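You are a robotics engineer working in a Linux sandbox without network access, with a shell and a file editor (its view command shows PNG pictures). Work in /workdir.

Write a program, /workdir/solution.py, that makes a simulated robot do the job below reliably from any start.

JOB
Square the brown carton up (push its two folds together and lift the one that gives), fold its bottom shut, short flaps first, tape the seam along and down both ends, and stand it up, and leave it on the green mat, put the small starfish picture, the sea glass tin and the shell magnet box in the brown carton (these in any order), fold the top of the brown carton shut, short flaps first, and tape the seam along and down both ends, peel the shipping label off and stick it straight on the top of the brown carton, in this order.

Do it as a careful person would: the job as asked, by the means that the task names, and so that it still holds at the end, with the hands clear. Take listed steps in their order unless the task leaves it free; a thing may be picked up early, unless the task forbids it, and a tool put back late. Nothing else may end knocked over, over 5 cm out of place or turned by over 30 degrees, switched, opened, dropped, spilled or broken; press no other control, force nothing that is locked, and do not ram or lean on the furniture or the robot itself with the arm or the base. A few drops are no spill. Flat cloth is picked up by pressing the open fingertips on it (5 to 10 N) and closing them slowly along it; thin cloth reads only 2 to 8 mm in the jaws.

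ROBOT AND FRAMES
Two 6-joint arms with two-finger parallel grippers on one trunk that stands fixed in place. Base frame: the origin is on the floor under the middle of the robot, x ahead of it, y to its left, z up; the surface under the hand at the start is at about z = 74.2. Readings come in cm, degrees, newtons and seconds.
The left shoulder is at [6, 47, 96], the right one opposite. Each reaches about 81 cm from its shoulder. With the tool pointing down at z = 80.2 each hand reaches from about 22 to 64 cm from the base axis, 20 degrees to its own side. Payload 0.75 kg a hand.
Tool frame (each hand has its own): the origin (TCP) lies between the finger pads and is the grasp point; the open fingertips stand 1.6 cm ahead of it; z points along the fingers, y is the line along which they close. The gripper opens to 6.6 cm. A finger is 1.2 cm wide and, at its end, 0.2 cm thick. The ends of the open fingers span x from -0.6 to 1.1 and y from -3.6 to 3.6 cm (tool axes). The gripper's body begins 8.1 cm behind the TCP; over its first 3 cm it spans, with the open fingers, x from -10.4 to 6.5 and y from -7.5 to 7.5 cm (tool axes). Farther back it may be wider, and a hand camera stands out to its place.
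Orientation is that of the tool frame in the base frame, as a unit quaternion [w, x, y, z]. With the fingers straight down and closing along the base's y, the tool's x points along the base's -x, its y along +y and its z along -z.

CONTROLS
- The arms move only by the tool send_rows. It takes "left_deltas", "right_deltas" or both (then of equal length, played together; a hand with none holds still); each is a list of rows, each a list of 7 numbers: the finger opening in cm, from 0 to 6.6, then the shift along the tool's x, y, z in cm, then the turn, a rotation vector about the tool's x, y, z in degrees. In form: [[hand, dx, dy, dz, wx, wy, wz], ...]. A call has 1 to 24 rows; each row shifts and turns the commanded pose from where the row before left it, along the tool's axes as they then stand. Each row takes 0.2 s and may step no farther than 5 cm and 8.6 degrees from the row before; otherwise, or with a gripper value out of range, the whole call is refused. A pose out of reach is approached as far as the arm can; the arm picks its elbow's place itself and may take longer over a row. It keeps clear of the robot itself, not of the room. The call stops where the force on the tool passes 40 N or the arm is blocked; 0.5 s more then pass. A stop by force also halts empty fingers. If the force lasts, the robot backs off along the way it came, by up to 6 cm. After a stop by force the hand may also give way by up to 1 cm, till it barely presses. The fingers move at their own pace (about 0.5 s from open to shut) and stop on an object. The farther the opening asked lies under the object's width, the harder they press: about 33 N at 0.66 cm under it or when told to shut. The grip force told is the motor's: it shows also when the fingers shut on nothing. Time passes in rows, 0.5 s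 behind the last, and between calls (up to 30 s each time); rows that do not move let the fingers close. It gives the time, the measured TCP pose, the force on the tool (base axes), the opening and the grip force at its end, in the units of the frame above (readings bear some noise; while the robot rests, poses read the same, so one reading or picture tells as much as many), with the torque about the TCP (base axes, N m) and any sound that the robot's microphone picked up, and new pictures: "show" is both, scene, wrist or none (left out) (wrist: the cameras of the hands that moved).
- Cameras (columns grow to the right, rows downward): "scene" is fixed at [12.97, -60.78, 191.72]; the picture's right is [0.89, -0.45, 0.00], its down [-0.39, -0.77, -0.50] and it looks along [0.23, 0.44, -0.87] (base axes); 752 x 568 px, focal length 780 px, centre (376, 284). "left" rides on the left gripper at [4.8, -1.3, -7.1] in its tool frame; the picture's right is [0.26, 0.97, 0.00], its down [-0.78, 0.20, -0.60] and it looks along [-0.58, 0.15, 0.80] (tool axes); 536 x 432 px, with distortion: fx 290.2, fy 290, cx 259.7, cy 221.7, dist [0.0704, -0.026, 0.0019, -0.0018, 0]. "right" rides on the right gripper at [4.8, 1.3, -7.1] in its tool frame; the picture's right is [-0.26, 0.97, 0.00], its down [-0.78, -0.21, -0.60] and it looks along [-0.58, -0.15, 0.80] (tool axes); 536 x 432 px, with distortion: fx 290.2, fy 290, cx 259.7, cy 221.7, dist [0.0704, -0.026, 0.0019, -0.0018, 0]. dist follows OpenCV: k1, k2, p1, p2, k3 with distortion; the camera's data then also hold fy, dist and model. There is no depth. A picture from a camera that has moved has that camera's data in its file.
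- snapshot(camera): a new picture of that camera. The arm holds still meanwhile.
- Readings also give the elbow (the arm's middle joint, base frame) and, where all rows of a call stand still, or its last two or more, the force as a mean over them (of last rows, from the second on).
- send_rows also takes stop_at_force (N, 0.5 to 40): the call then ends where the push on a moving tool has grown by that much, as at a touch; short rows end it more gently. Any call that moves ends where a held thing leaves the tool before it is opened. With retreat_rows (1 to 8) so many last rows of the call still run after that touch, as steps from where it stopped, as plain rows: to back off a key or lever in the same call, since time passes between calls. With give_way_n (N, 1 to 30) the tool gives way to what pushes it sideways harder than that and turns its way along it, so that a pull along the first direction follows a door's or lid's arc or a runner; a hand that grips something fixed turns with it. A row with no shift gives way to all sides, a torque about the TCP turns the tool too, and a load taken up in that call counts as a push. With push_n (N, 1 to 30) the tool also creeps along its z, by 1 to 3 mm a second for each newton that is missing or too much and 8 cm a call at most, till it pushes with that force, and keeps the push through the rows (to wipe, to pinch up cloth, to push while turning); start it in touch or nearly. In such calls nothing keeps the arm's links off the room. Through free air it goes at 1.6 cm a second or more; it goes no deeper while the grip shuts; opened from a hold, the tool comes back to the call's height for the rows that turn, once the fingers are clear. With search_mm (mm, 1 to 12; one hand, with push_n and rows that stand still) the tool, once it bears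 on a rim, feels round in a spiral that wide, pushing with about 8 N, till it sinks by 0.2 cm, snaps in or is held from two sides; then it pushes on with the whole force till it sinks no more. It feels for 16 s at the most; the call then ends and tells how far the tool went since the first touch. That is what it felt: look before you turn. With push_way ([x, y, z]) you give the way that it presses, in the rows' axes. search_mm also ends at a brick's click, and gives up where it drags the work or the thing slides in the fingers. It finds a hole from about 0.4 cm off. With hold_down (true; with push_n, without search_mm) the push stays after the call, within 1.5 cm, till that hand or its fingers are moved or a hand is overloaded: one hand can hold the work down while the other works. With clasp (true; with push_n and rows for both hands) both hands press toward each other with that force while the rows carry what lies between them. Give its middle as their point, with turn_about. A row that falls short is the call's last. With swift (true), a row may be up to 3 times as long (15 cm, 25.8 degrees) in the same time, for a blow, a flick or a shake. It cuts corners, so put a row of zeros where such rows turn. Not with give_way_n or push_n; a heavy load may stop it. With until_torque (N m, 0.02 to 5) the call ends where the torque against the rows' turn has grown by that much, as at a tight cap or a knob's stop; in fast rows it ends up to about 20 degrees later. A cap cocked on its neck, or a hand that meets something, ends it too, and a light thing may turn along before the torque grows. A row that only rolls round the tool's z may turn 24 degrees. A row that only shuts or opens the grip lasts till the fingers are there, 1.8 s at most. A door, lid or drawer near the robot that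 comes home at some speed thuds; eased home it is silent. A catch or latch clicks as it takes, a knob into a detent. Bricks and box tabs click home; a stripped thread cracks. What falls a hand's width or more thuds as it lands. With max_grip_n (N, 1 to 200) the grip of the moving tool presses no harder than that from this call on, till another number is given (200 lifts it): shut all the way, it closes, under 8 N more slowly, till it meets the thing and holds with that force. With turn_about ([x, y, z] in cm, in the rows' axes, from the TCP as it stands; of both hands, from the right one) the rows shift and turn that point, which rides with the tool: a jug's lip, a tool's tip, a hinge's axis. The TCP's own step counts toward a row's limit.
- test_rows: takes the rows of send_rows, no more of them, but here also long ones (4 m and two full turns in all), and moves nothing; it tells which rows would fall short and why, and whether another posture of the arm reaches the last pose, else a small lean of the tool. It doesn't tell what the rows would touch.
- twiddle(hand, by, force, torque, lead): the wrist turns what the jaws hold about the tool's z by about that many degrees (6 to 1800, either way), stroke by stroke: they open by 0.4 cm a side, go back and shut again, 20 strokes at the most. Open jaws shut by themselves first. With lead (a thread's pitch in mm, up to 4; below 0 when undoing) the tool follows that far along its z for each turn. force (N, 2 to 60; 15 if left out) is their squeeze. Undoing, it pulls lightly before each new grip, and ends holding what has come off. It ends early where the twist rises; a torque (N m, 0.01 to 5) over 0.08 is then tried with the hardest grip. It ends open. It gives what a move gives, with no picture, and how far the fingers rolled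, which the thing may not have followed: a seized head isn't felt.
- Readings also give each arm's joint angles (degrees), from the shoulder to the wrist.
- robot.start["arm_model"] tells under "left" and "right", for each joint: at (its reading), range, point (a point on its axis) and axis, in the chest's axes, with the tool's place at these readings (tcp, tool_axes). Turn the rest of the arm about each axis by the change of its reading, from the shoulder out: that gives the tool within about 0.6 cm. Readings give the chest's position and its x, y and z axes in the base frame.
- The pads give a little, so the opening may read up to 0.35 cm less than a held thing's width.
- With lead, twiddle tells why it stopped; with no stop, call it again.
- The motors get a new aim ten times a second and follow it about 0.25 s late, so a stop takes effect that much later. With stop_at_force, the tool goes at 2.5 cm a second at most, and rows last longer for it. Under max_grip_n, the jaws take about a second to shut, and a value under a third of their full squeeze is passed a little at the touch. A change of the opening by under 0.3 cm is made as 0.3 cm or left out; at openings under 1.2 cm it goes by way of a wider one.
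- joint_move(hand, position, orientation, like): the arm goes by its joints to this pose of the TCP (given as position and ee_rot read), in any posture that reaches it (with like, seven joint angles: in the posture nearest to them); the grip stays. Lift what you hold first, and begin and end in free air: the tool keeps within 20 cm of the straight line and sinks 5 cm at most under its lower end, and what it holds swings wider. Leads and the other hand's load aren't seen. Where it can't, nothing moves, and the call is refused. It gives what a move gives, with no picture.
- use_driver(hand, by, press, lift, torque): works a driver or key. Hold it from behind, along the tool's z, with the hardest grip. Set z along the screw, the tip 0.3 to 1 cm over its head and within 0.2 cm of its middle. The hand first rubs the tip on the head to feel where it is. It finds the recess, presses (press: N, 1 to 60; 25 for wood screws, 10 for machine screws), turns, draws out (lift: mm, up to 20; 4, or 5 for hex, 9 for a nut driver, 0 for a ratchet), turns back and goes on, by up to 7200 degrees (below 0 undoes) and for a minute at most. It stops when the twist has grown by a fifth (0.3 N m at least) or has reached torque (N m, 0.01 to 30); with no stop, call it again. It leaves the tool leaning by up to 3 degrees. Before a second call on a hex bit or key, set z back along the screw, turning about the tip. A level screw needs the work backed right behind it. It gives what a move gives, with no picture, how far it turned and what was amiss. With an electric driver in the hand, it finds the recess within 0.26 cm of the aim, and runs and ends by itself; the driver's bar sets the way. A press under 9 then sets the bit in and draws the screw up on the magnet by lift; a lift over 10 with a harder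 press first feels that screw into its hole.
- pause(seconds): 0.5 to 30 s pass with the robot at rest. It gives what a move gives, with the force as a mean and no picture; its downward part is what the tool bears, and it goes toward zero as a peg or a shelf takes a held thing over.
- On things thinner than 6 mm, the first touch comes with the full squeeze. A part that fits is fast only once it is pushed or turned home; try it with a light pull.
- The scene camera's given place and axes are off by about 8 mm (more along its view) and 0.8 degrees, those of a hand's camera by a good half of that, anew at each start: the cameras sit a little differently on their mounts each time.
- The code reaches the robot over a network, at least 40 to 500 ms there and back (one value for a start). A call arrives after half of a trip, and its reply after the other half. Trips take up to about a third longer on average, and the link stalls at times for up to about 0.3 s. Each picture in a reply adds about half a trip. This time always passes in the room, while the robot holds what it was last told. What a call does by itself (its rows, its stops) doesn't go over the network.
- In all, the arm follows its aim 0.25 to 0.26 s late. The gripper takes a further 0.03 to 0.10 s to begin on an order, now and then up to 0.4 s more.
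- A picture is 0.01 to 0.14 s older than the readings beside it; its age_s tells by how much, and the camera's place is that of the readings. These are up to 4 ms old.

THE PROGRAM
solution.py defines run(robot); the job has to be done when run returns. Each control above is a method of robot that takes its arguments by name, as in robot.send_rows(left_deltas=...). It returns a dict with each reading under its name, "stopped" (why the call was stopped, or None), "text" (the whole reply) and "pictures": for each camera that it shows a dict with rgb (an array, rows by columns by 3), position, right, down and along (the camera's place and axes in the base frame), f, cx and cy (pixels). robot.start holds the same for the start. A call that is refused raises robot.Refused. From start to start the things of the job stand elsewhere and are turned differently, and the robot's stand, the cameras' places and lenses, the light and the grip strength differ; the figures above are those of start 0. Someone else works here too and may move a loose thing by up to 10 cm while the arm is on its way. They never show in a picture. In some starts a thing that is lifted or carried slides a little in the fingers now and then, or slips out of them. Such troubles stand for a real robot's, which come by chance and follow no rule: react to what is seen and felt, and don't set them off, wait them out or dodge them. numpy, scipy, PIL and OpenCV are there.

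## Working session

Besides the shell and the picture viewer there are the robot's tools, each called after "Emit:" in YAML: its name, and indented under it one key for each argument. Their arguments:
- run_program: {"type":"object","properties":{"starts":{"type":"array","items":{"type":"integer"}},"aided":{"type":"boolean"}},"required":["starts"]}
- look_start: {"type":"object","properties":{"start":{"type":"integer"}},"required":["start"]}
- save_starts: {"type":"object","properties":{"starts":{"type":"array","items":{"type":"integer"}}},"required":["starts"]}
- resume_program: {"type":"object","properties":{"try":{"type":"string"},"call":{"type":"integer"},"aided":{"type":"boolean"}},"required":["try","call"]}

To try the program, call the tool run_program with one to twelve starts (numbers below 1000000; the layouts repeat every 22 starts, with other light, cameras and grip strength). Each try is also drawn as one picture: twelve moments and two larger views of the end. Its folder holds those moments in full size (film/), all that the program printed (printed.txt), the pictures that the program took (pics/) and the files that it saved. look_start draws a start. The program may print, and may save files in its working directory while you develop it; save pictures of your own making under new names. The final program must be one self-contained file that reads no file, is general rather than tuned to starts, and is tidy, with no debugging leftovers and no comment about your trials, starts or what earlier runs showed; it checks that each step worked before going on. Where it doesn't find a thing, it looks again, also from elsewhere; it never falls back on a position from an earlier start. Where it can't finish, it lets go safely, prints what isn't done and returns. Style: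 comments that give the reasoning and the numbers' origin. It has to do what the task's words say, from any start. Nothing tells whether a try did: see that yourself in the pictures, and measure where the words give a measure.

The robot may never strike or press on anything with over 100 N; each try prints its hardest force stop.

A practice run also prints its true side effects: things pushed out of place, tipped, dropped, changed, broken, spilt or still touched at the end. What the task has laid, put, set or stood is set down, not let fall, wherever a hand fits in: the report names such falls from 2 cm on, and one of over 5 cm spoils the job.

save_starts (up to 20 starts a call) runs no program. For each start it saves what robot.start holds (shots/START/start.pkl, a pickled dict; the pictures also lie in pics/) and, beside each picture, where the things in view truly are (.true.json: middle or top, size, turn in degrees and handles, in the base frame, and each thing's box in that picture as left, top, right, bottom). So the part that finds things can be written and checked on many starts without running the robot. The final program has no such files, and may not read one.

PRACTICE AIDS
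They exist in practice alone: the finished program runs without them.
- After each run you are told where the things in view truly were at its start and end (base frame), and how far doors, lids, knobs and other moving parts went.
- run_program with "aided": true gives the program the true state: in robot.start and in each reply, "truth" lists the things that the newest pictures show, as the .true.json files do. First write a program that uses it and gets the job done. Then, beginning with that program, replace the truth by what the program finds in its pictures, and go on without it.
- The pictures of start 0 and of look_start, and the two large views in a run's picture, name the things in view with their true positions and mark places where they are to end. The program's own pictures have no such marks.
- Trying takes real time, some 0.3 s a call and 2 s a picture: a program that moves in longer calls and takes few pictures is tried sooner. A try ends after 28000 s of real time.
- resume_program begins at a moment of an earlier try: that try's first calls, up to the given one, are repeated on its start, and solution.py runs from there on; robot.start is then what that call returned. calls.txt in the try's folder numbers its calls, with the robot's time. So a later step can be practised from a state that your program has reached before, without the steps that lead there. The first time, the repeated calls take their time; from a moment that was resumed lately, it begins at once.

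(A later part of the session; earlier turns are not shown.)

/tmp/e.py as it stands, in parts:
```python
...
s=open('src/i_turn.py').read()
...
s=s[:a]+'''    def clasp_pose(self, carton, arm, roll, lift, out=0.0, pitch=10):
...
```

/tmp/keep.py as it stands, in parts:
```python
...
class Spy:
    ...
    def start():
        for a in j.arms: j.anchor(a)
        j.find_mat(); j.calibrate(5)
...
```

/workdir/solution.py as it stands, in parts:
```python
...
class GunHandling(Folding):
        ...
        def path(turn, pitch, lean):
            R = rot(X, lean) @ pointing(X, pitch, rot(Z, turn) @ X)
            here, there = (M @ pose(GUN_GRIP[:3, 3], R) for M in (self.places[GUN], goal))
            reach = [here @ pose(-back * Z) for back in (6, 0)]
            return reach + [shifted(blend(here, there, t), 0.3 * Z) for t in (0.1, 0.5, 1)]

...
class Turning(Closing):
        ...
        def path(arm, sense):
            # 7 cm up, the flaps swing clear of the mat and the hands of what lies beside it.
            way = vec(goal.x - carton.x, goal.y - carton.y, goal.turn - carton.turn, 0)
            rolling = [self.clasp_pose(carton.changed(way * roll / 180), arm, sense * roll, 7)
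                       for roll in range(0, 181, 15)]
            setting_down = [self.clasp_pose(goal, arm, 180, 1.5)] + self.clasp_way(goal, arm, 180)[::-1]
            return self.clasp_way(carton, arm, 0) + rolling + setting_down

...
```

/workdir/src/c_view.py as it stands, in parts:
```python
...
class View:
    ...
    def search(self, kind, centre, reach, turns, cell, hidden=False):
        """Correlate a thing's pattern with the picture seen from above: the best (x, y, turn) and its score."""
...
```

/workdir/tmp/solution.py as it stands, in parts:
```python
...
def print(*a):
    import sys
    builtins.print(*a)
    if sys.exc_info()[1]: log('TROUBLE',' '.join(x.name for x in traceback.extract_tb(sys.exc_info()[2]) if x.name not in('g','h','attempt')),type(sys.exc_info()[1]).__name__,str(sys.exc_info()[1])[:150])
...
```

View /workdir/tmp/m.png

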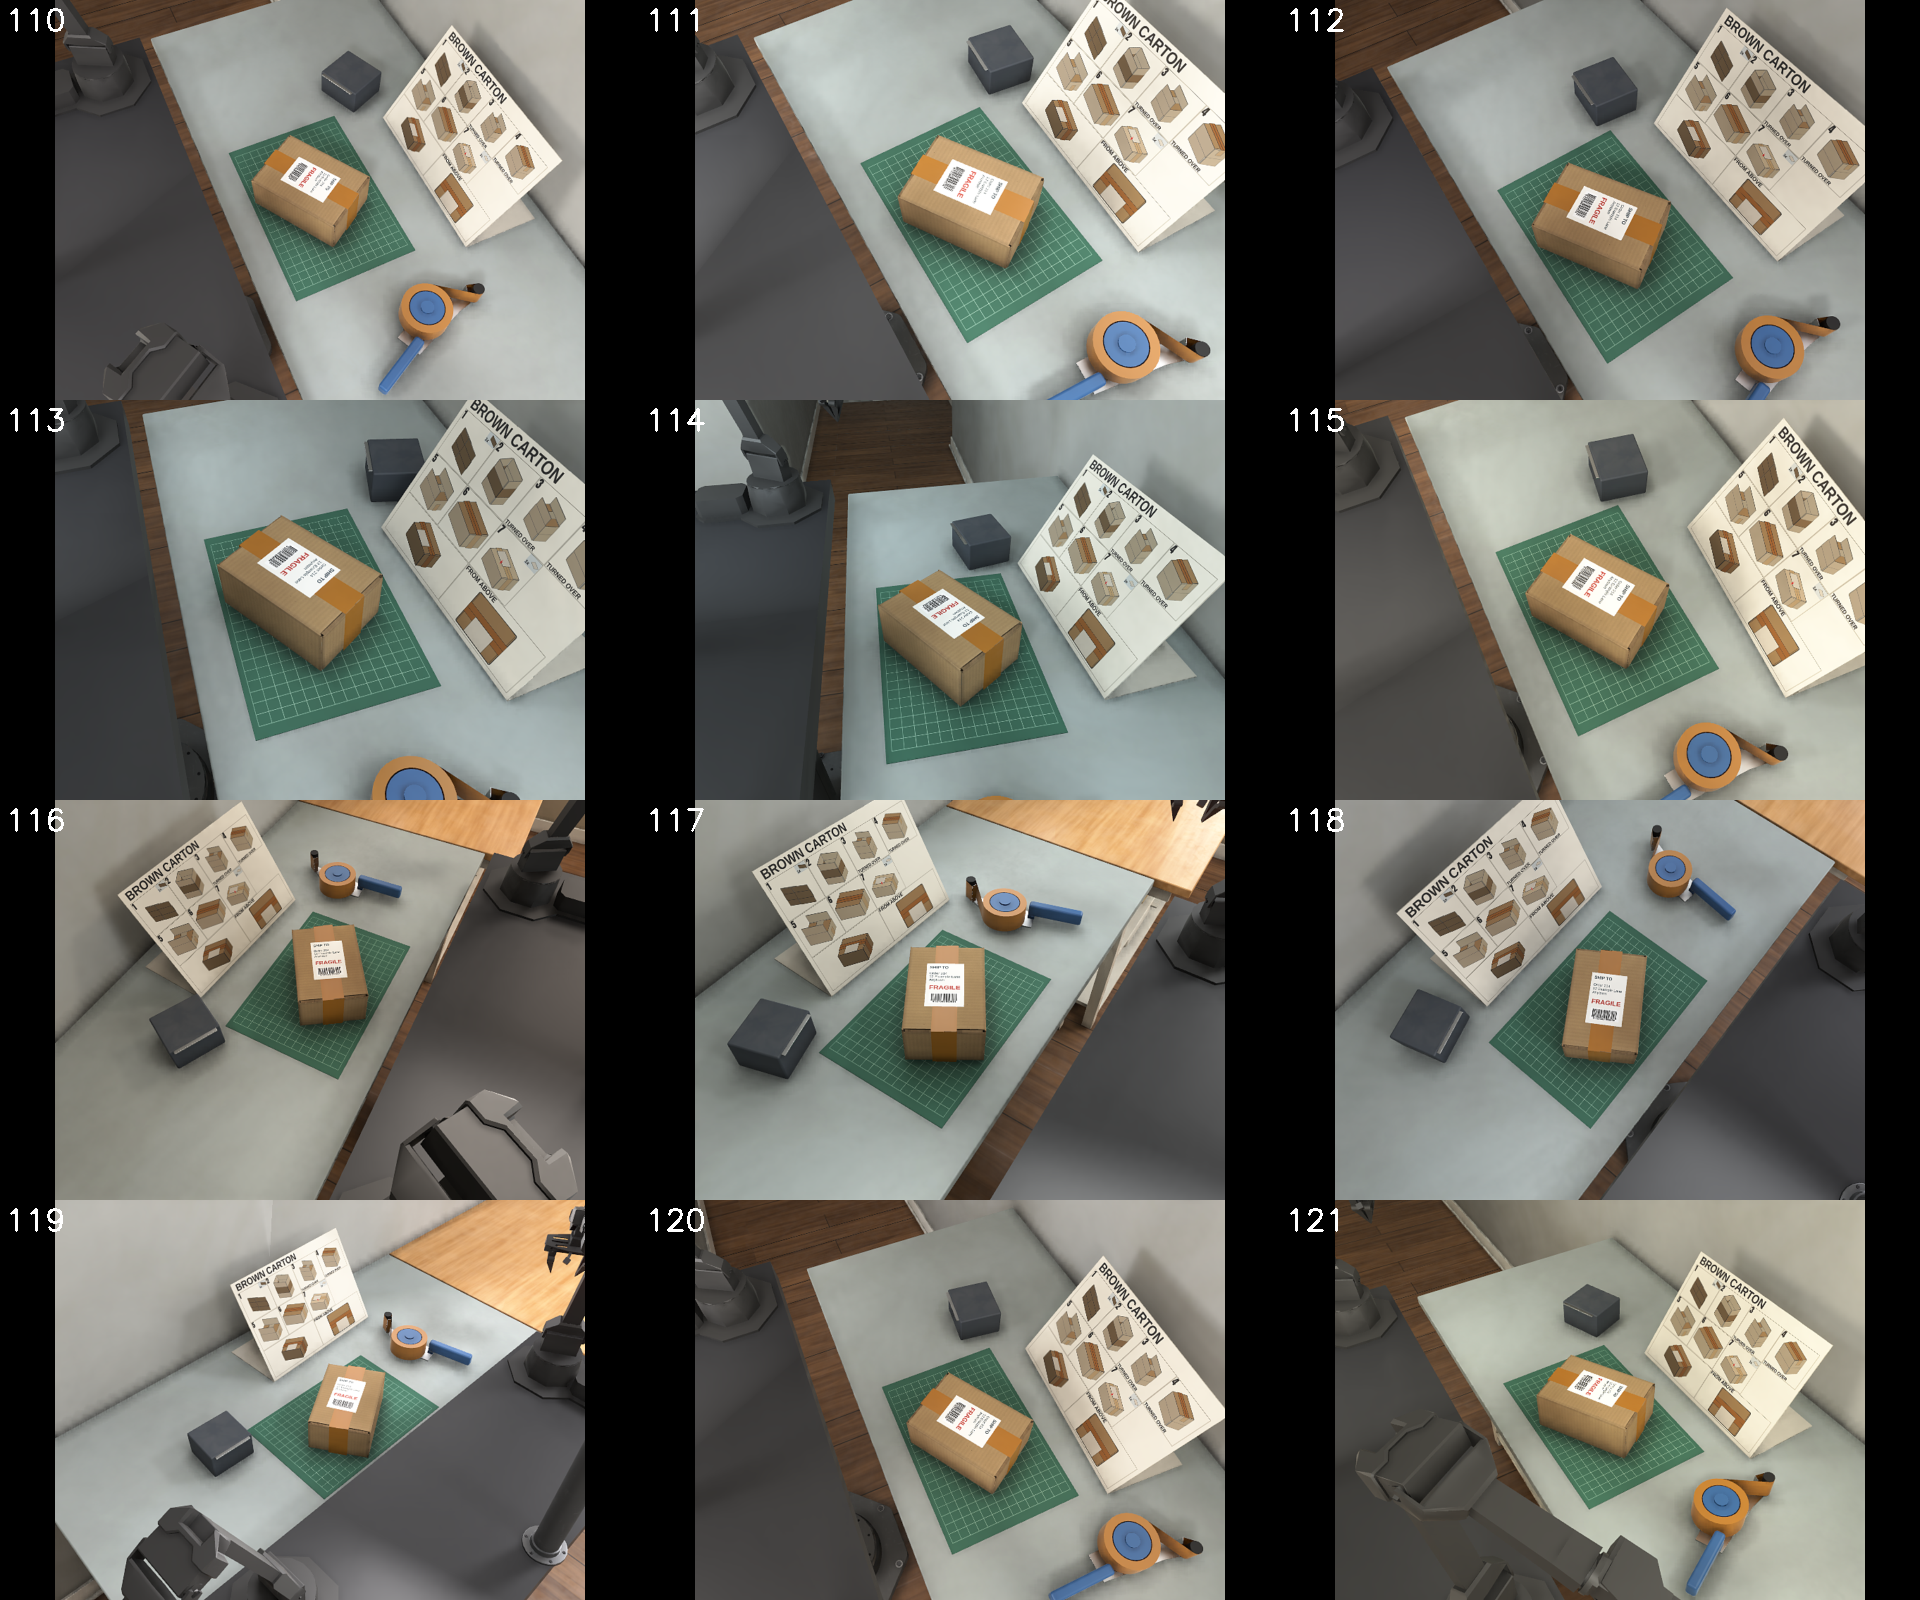

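View /workdir/tmp/c0.png

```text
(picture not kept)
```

View /workdir/tmp/c1.png

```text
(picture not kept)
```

```bash
cd /workdir && ls runs/089_start110; head -5 runs/089_start110/calls.txt | cut -c1-300; echo; cat runs/08[79]_start*/calls.txt | grep -iE "thud|held thing|stopp|block|left the" | cut -c1-200 | head -20; echo; python3 - <<'E'
import glob,os,re
for d in sorted(glob.glob('/workdir/runs/08[79]_start*'),key=lambda s:int(s.split('start')[1])):
    ps=sorted(glob.glob(d+'/pics/*.png'),key=lambda p:int(os.path.basename(p).split('_')[0]))
    seq=''.join(os.path.basename(p).split('_')[1][0] for p in ps)
    print(d.split('start')[1].rjust(3),len(seq),seq)
E
cmp solution.py runs/089_start110/solution.py && cmp solution.py runs/087_start98/solution.py && echo identical
```

```text
calls.txt
film
film.png
pics
printed.txt
solution.py
1 1.1 s joint_move
2 1.9 s joint_move
3 6.0 s send_rows
4 11.1 s send_rows
5 12.6 s send_rows


 98 96 slrslllllrrrrrssllsrssssssllllrrrrrssssrrrrrrssrrslrssssssssllslllslllllslsssrrrssrrslrssllsssrr
 99 97 slrsllllllrrrrrrssllsrssssssssllllrrrrssssrrrrrrssrrslrssssssssllslllslllslsssrrrssrrslrssllsssrr
100 96 slrsllllllrrrrrssllllsrssssssllllrrrrssssrrrrrrssrrslrssssssssllslllslllslsssrrrssrrslrssllsssrr
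101 95 slrsllllllrrrrrssllsrsssssslllllrrrrssssrrrrrrssrrslrssssssssllslllslllslsssrrrssrrslrssllsssrr
102 93 slrslllllrrrrrssllsrssssssllllrrrrssssrrrrrrssrrslrssssssssllslllslllslsssrrrssrrslrssllsssrr
103 101 slrslllllrrrrrsslsrssssssllllrrrrssssrrrrrsssrrrrrssrrslrssssssllslllllllslllslsssrrrssrrslrssllsssrr
104 91 slrsllllllrrrrrsslsrssssssllllrrrrssssrrrrrrssrrslrssssssllslllslllslsssrrrssrrslrssllsssrr
105 96 slrsllllllrrrrrsslllsrssssssllllrrrrrssssrrrrrrssrrslrssssssssllslllslllslsssrrrssrrslrssllsssrr
106 94 slrslllllrrrrrssllsrssssssllllrrrrrssssrrrrrrssrrslrssssssssllslllslllslsssrrrssrrslrssllsssrr
107 101 slrslllllrrrrrrrsslllsrssssssllllrrrrrssssrrrrrrrrrrssrrslrssssssssllslllslllslsssrrrssrrslrssllsssrr
108 106 slrslllllrrrrrssllsrssssssllllrrrrssssrrrrrrssrrslrssssssssllslllslllslsssrrrssrrslssssrrrssrrslrssllsssrr
109 95 slrsllllllrrrrrsslllsrssssssllllrrrrssssrrrrrrssrrslrssssssssllslllslllslsssrrrssrrslrssllsssrr
110 93 slrslllllrrrrrssllsrssssssllllrrrrssssrrrrrrssrrslrssssssssllslllslllslsssrrrssrrslrssllsssrr
111 91 slrslllllrrrrrrsslllsrssssssllllrrrrssssrrrssrrslrssssssssllslllslllslsssrrrssrrslrssllsssr
112 95 slrsllllllrrrrrsslllsrssssssllllrrrrssssrrrrrrssrrslrssssssssllslllslllslsssrrrssrrslrssllsssrr
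113 95 slrslllllrrrrrrsslllsrssssssllllrrrrssssrrrrrrssrrslrssssssssllslllslllslsssrrrssrrslrssllsssrr
114 98 slrsllllllrrrrrrssllsrssssssllllrrrrssssrrrrrrrssrrslrssssssssssllslllslllslsssrrrssrrslrssllsssrr
115 97 slrslllllrrrrrssllsrssssssssllllrrrrssssrrrrrrssrrslrssssssssssllslllslllslsssrrrssrrslrssllsssrr
116 99 slrsllllllrrrrrsslllsrssssssllllrrrrssssrrrrrrrrrrssrrslrssssssssllslllslllslsssrrrssrrslrssllsssrr
117 100 slrslllllrrrrrssllsrssssssllllrrrrssssrrrrrrssrrslrsssssssslllllllllslllslllslsssrrrssrrslrssllsssrr
118 91 slrslllllrrrrrssllsrssssssllllrrrrssssrrrssrrslrssssssssssllslllslllslsssrrrssrrslrssllsssr
119 102 slrsllllllllrrrrrrssllsrsssssslllllrrrrssssrrrrrrssrrslrssssssssllslllllllslllslsssrrrssrrslrssllsssrr
120 99 slrslllllrrrrrrssllsrssssssllllrrrrssssrrrrrrrssrrslrssssssssllllllslllslllslsssrrrssrrslrssllsssrr
121 95 slrslllllrrrrrrrssllsrssssssllllrrrrssssrrrrrrssrrslrssssssssllslllslllslsssrrrssrrslrssllsssrr
identical
```

```bash
cd /workdir && python3 - <<'E'
import glob,os,re,cv2,numpy as np
rows=[]
for name in ('087_start98','087_start103','089_start117','089_start119','089_start120'):
    d='/workdir/runs/'+name
    ps=sorted(glob.glob(d+'/pics/*.png'),key=lambda p:int(os.path.basename(p).split('_')[0]))
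    seq=''.join(os.path.basename(p).split('_')[1][0] for p in ps)
    a=[m.start() for m in re.finditer('slrs',seq) if m.start()>30][0]+4
    b=re.search('slsssr',seq[a:]).start()+a+2
    idx=[i for i in range(a,b) if seq[i]=='l']
    print(name,[os.path.basename(ps[i]) for i in idx])
    ims=[]
    for i in idx:
        im=cv2.resize(cv2.imread(ps[i]),(245,197)); cv2.putText(im,name.split('start')[1]+':'+os.path.basename(ps[i]).split('_')[0],(3,16),0,0.55,(0,0,255),2); ims.append(im)
    while len(ims)%8: ims.append(0*ims[0])
    rows+=[np.hstack(ims[i:i+8]) for i in range(0,len(ims),8)]
cv2.imwrite('tmp/ld.png',np.vstack(rows))
E
```

```text
087_start98 ['539_left.png', '544_left.png', '574_left.png', '578_left.png', '583_left.png', '613_left.png', '618_left.png', '624_left.png', '630_left.png', '635_left.png', '665_left.png']
087_start103 ['634_left.png', '637_left.png', '668_left.png', '672_left.png', '676_left.png', '680_left.png', '684_left.png', '690_left.png', '694_left.png', '726_left.png', '733_left.png', '739_left.png', '771_left.png']
089_start117 ['526_left.png', '532_left.png', '537_left.png', '543_left.png', '547_left.png', '566_left.png', '570_left.png', '574_left.png', '580_left.png', '612_left.png', '615_left.png', '621_left.png', '650_left.png', '654_left.png', '658_left.png', '686_left.png']
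089_start119 ['577_left.png', '581_left.png', '611_left.png', '616_left.png', '620_left.png', '626_left.png', '629_left.png', '635_left.png', '641_left.png', '670_left.png', '675_left.png', '679_left.png', '709_left.png']
089_start120 ['543_left.png', '549_left.png', '554_left.png', '557_left.png', '563_left.png', '568_left.png', '598_left.png', '604_left.png', '609_left.png', '639_left.png', '643_left.png', '646_left.png', '674_left.png']
```

View /workdir/tmp/ld.png

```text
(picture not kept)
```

```bash
cd /workdir && sed -n 545,567p runs/089_start117/calls.txt | tr '\n' ';'; echo; sed -n 578,613p runs/089_start117/calls.txt | tr '\n' ';'; echo; python3 - <<'E'
import glob,os,re,cv2,numpy as np
rows=[]
for name in ('089_start110','087_start107','089_start116','089_start114','089_start120'):
    d='/workdir/runs/'+name
    ps=sorted(glob.glob(d+'/pics/*.png'),key=lambda p:int(os.path.basename(p).split('_')[0]))
    seq=''.join(os.path.basename(p).split('_')[1][0] for p in ps)
    b=[m.start() for m in re.finditer('ssrrslrs',seq)][0]
    a=b
    while seq[a-1]=='r': a-=1
    idx=list(range(a,b))
    ims=[]
    for i in idx:
        im=cv2.resize(cv2.imread(ps[i]),(320,258)); cv2.putText(im,name.split('start')[1]+':'+os.path.basename(ps[i]).split('_')[0],(3,16),0,0.55,(0,0,255),2); ims.append(im)
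    while len(ims)%6: ims.append(0*ims[0])
    rows+=[np.hstack(ims[i:i+6]) for i in range(0,len(ims),6)]
rows=rows[:7]
cv2.imwrite('tmp/ld.png',np.vstack(rows))
E
```

```text
545 1078.4 s send_rows;546 1079.8 s send_rows;547 1084.1 s send_rows;548 1085.2 s send_rows;549 1086.2 s send_rows;550 1087.3 s send_rows;551 1088.4 s pause;552 1088.6 s snapshot;553 1089.9 s send_rows;554 1093.5 s send_rows;555 1094.6 s send_rows;556 1095.5 s send_rows;557 1096.4 s send_rows;558 1097.2 s send_rows;559 1098.1 s send_rows;560 1099.0 s send_rows;561 1100.2 s send_rows;562 1104.5 s send_rows;563 1107.3 s send_rows;564 1108.5 s pause;565 1108.6 s snapshot;566 1111.5 s send_rows;567 1112.6 s pause;
578 1123.0 s send_rows;579 1123.9 s send_rows;580 1124.8 s send_rows;581 1125.6 s send_rows;582 1126.7 s send_rows;583 1128.5 s send_rows;584 1129.7 s send_rows;585 1131.2 s send_rows;586 1135.0 s send_rows;587 1136.1 s send_rows;588 1137.2 s pause;589 1137.3 s snapshot;590 1138.7 s send_rows;591 1142.3 s send_rows;592 1143.4 s send_rows;593 1144.4 s send_rows;594 1145.4 s send_rows;595 1146.3 s send_rows;596 1147.1 s send_rows;597 1148.0 s send_rows;598 1149.1 s send_rows;599 1150.6 s send_rows;600 1154.8 s send_rows;601 1157.7 s send_rows;602 1158.9 s pause;603 1159.0 s snapshot;604 1164.2 s send_rows;605 1167.5 s send_rows;606 1168.6 s pause;607 1168.8 s snapshot;608 1170.9 s send_rows;609 1171.9 s send_rows;610 1173.1 s pause;611 1173.2 s snapshot;612 1174.2 s send_rows;613 1175.1 s send_rows;
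```

View /workdir/tmp/ld.png

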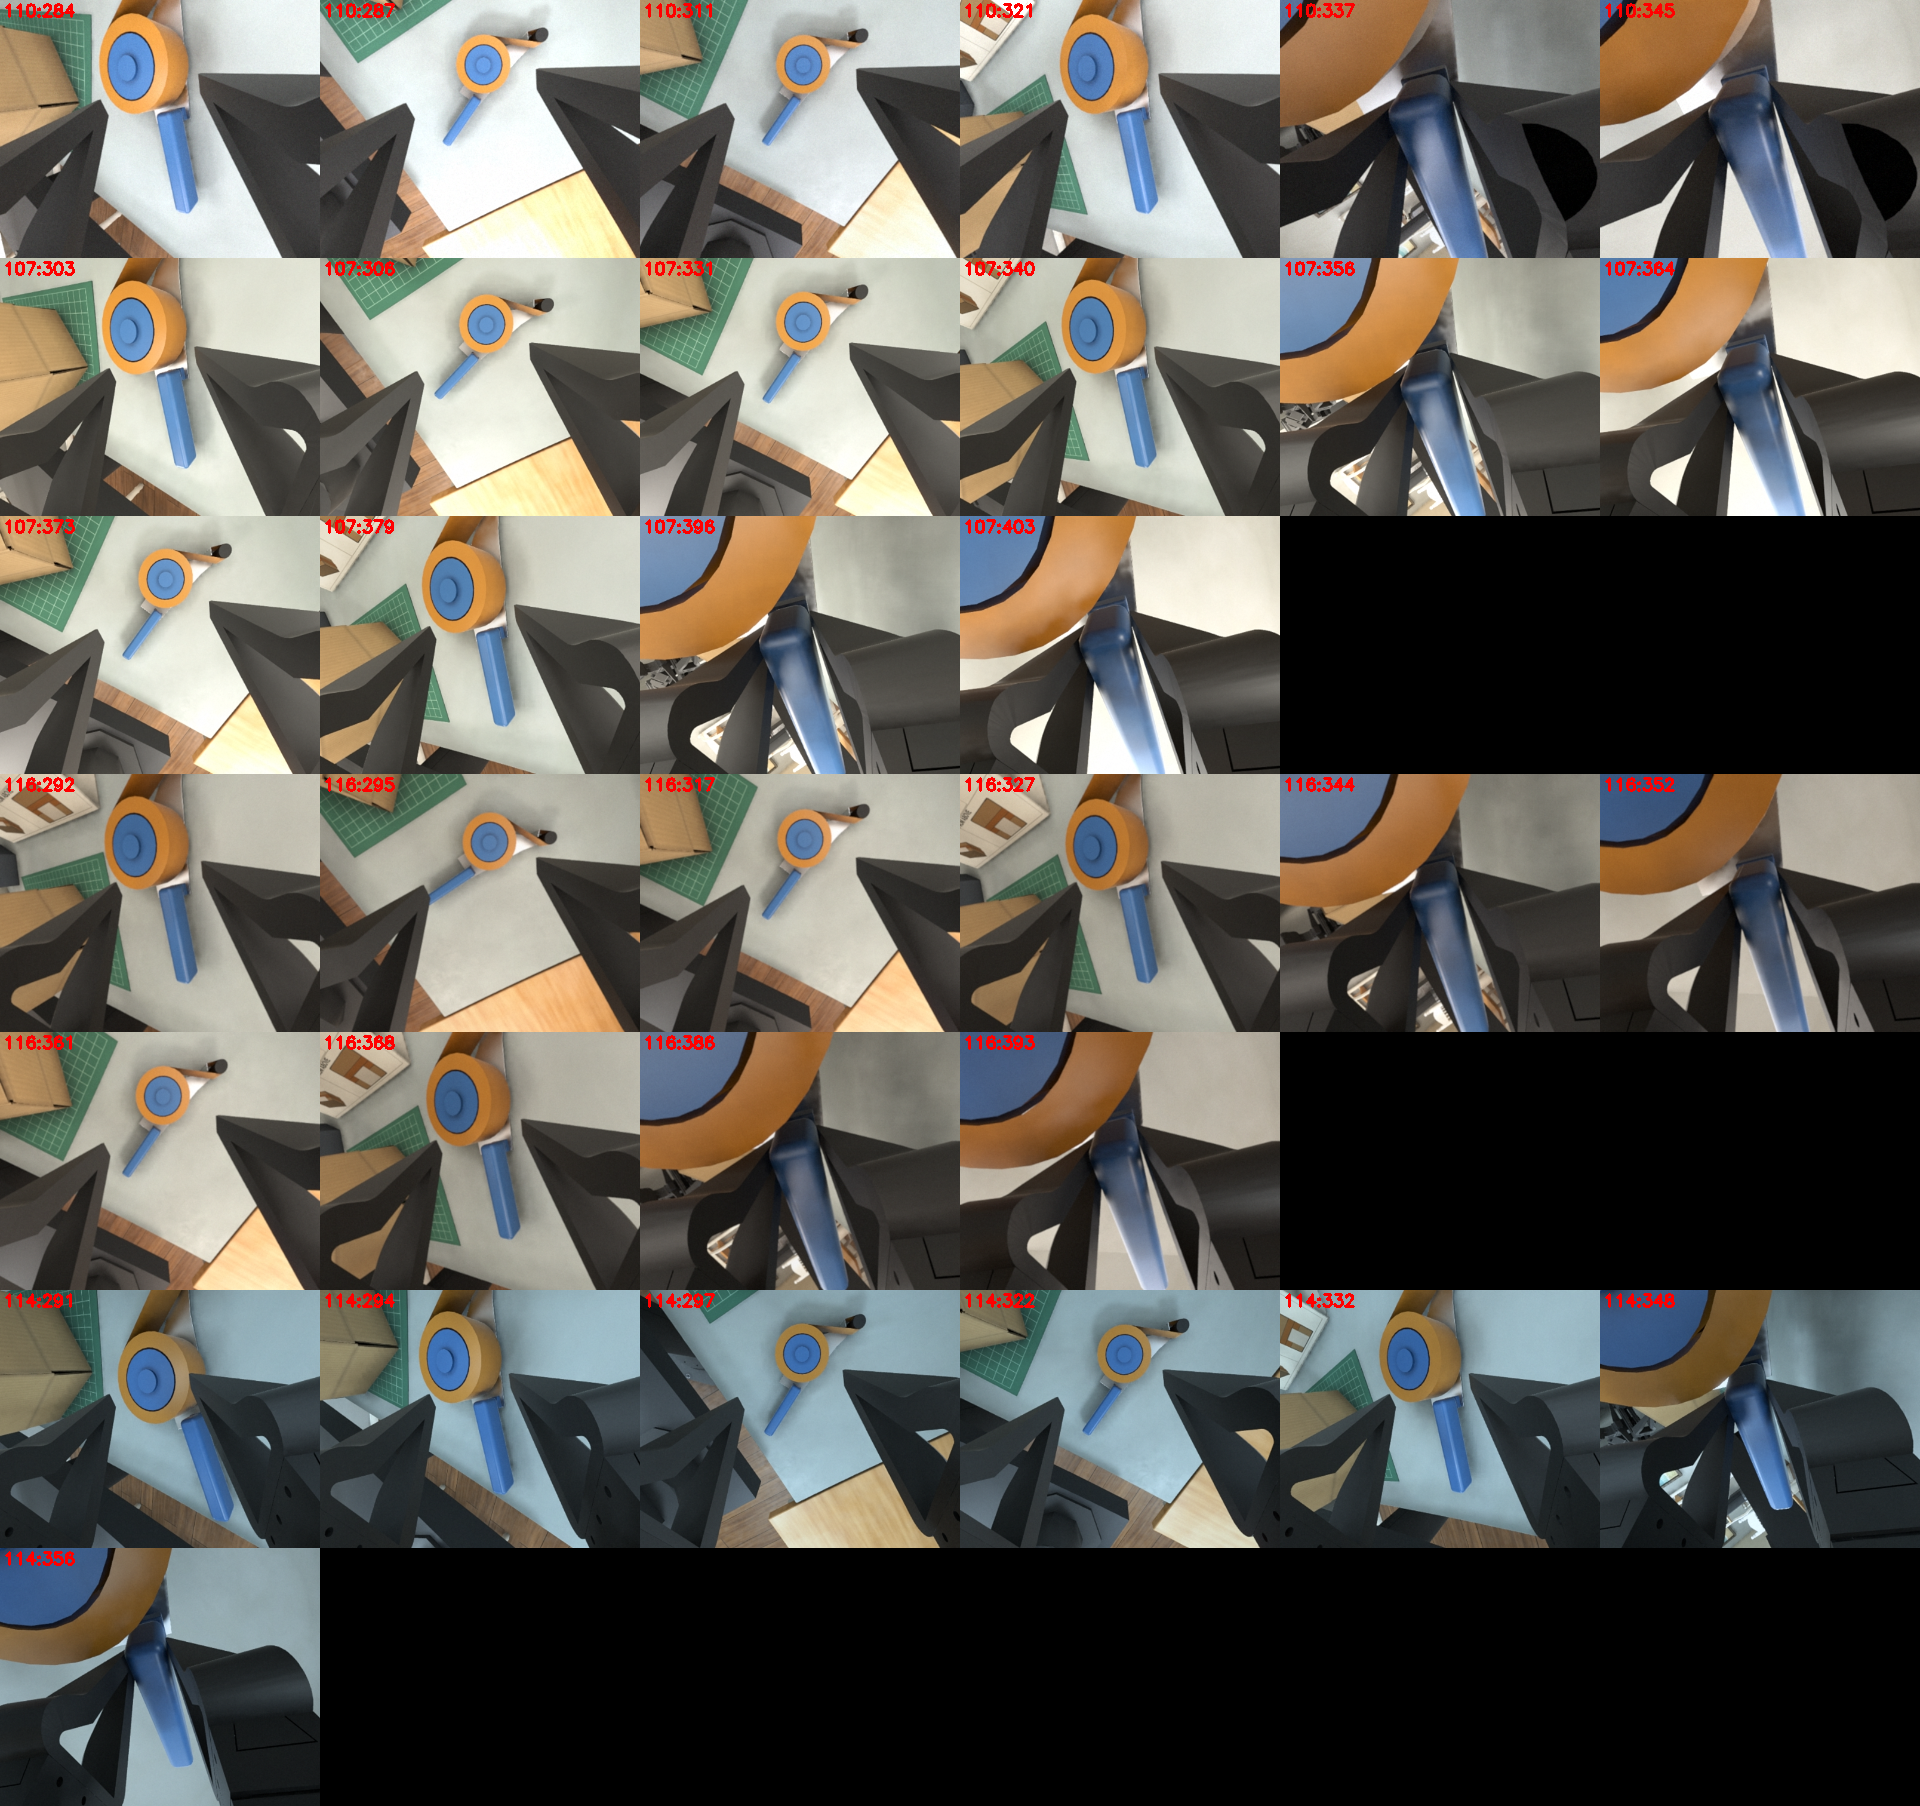

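```bash
cd /workdir && python3 - <<'E'
import glob,os,re,cv2,numpy as np
rows=[]
for name in ('087_start99','089_start115'):
    d='/workdir/runs/'+name
    ps=sorted(glob.glob(d+'/pics/*.png'),key=lambda p:int(os.path.basename(p).split('_')[0]))
    seq=''.join(os.path.basename(p).split('_')[1][0] for p in ps)
    m=re.search('s{8}',seq)
    ims=[]
    for i in range(m.start(),m.end()):
        im=cv2.resize(cv2.imread(ps[i]),(480,362)); cv2.putText(im,name.split('start')[1]+':'+os.path.basename(ps[i]).split('_')[0],(3,20),0,0.7,(0,0,255),2); ims.append(im)
    rows+=[np.hstack(ims[i:i+4]) for i in range(0,len(ims),4)]
cv2.imwrite('tmp/ld.png',np.vstack(rows))
E
grep -nE "open\(|pickle|truth|imwrite|np\.load|np\.save" solution.py; python3 -c "import ast;ast.parse(open('/workdir/solution.py').read());print('parses')"; cmp solution.py tmp/final_087.py && echo final
```

```text
parses
final
```

View /workdir/tmp/ld.png

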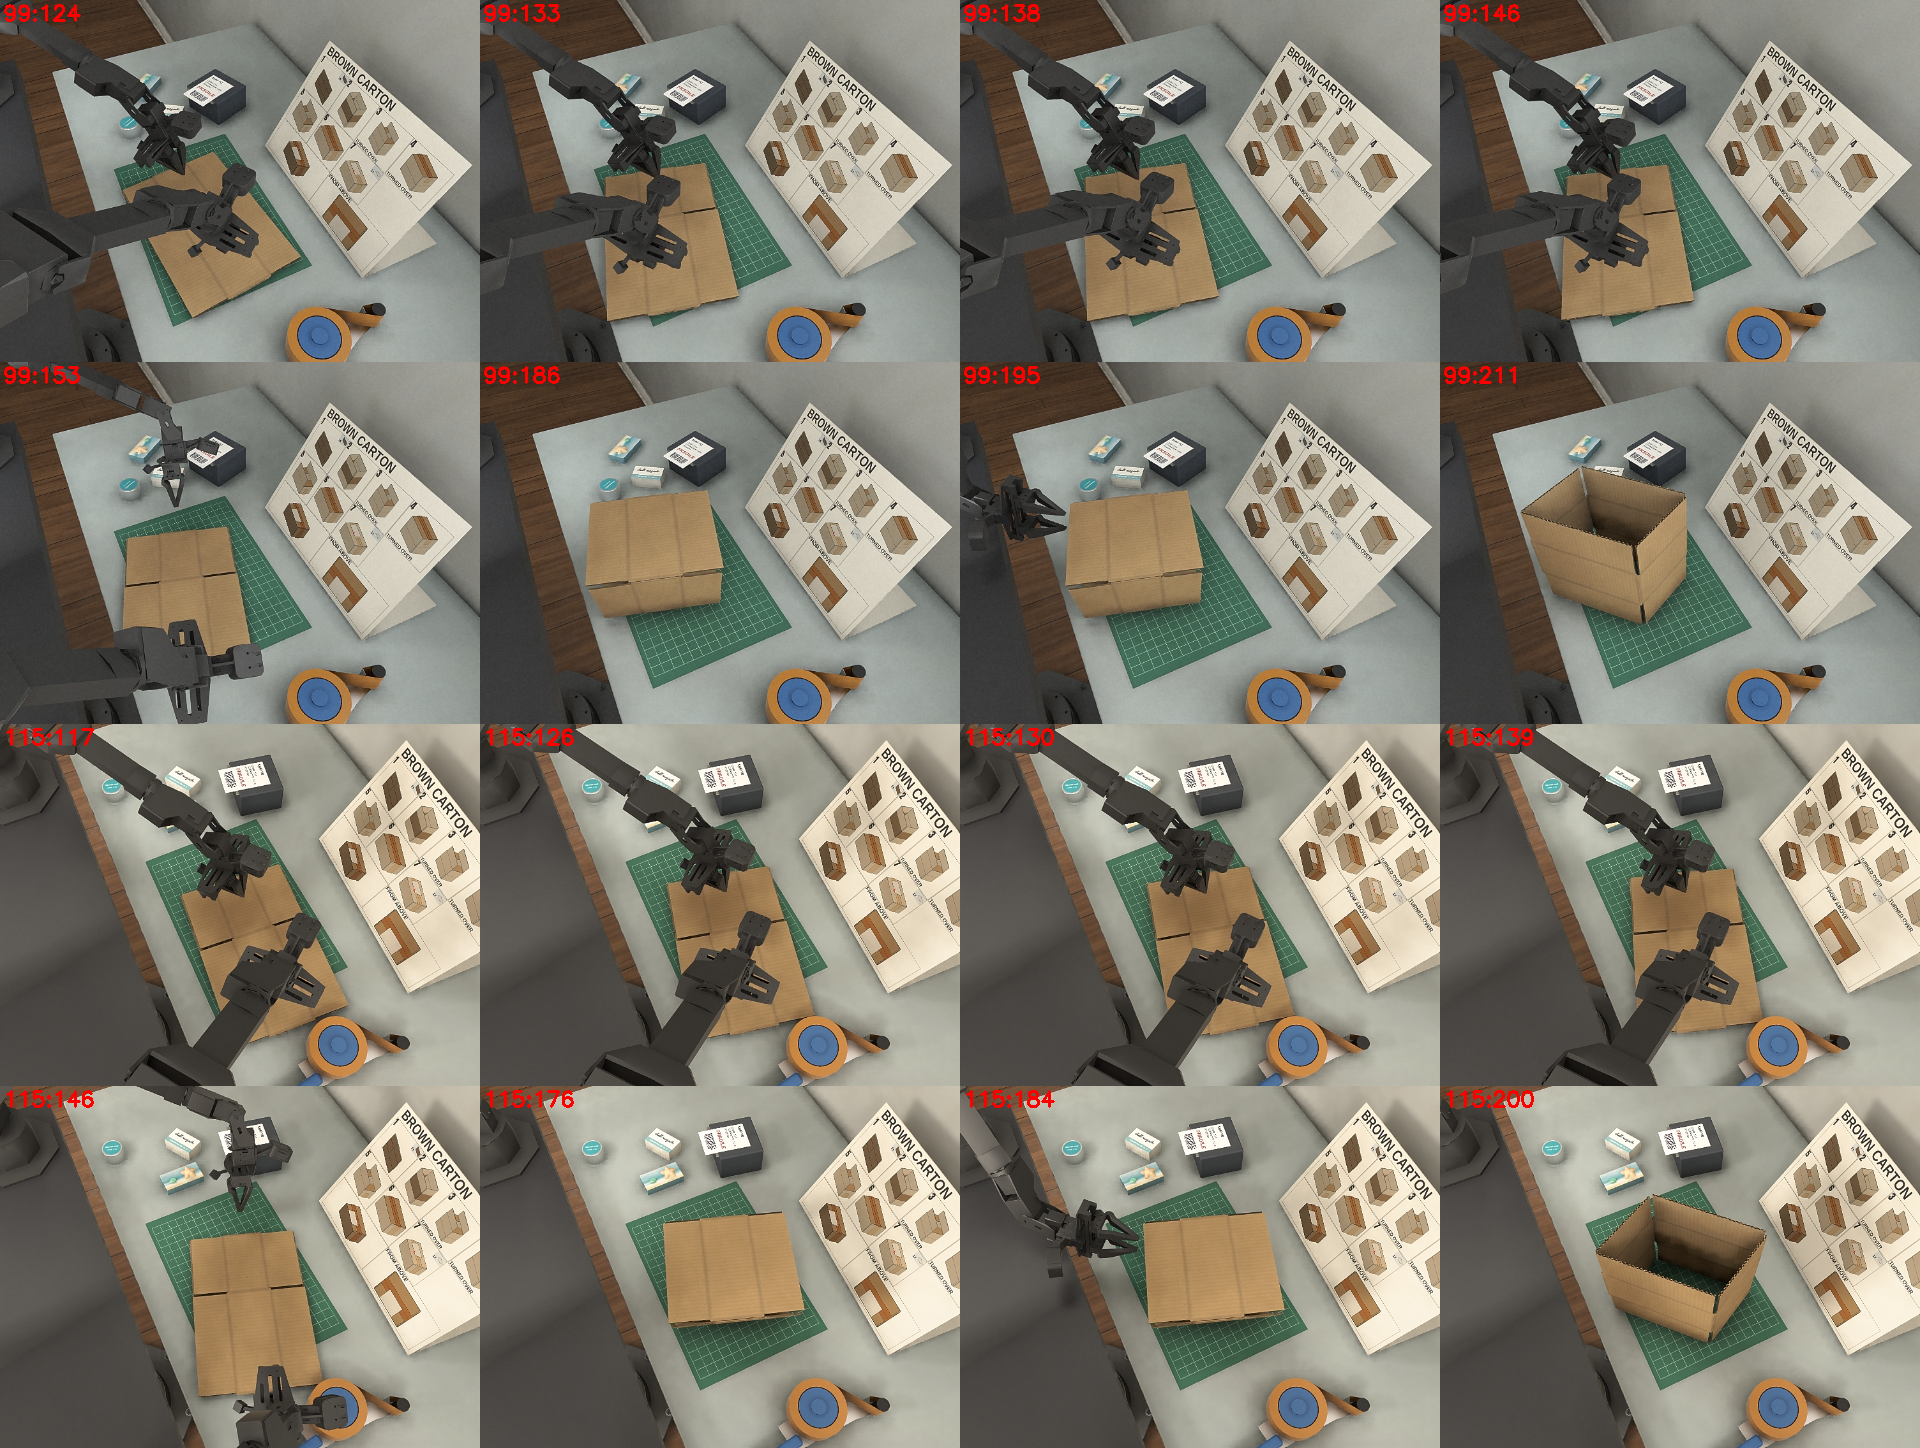

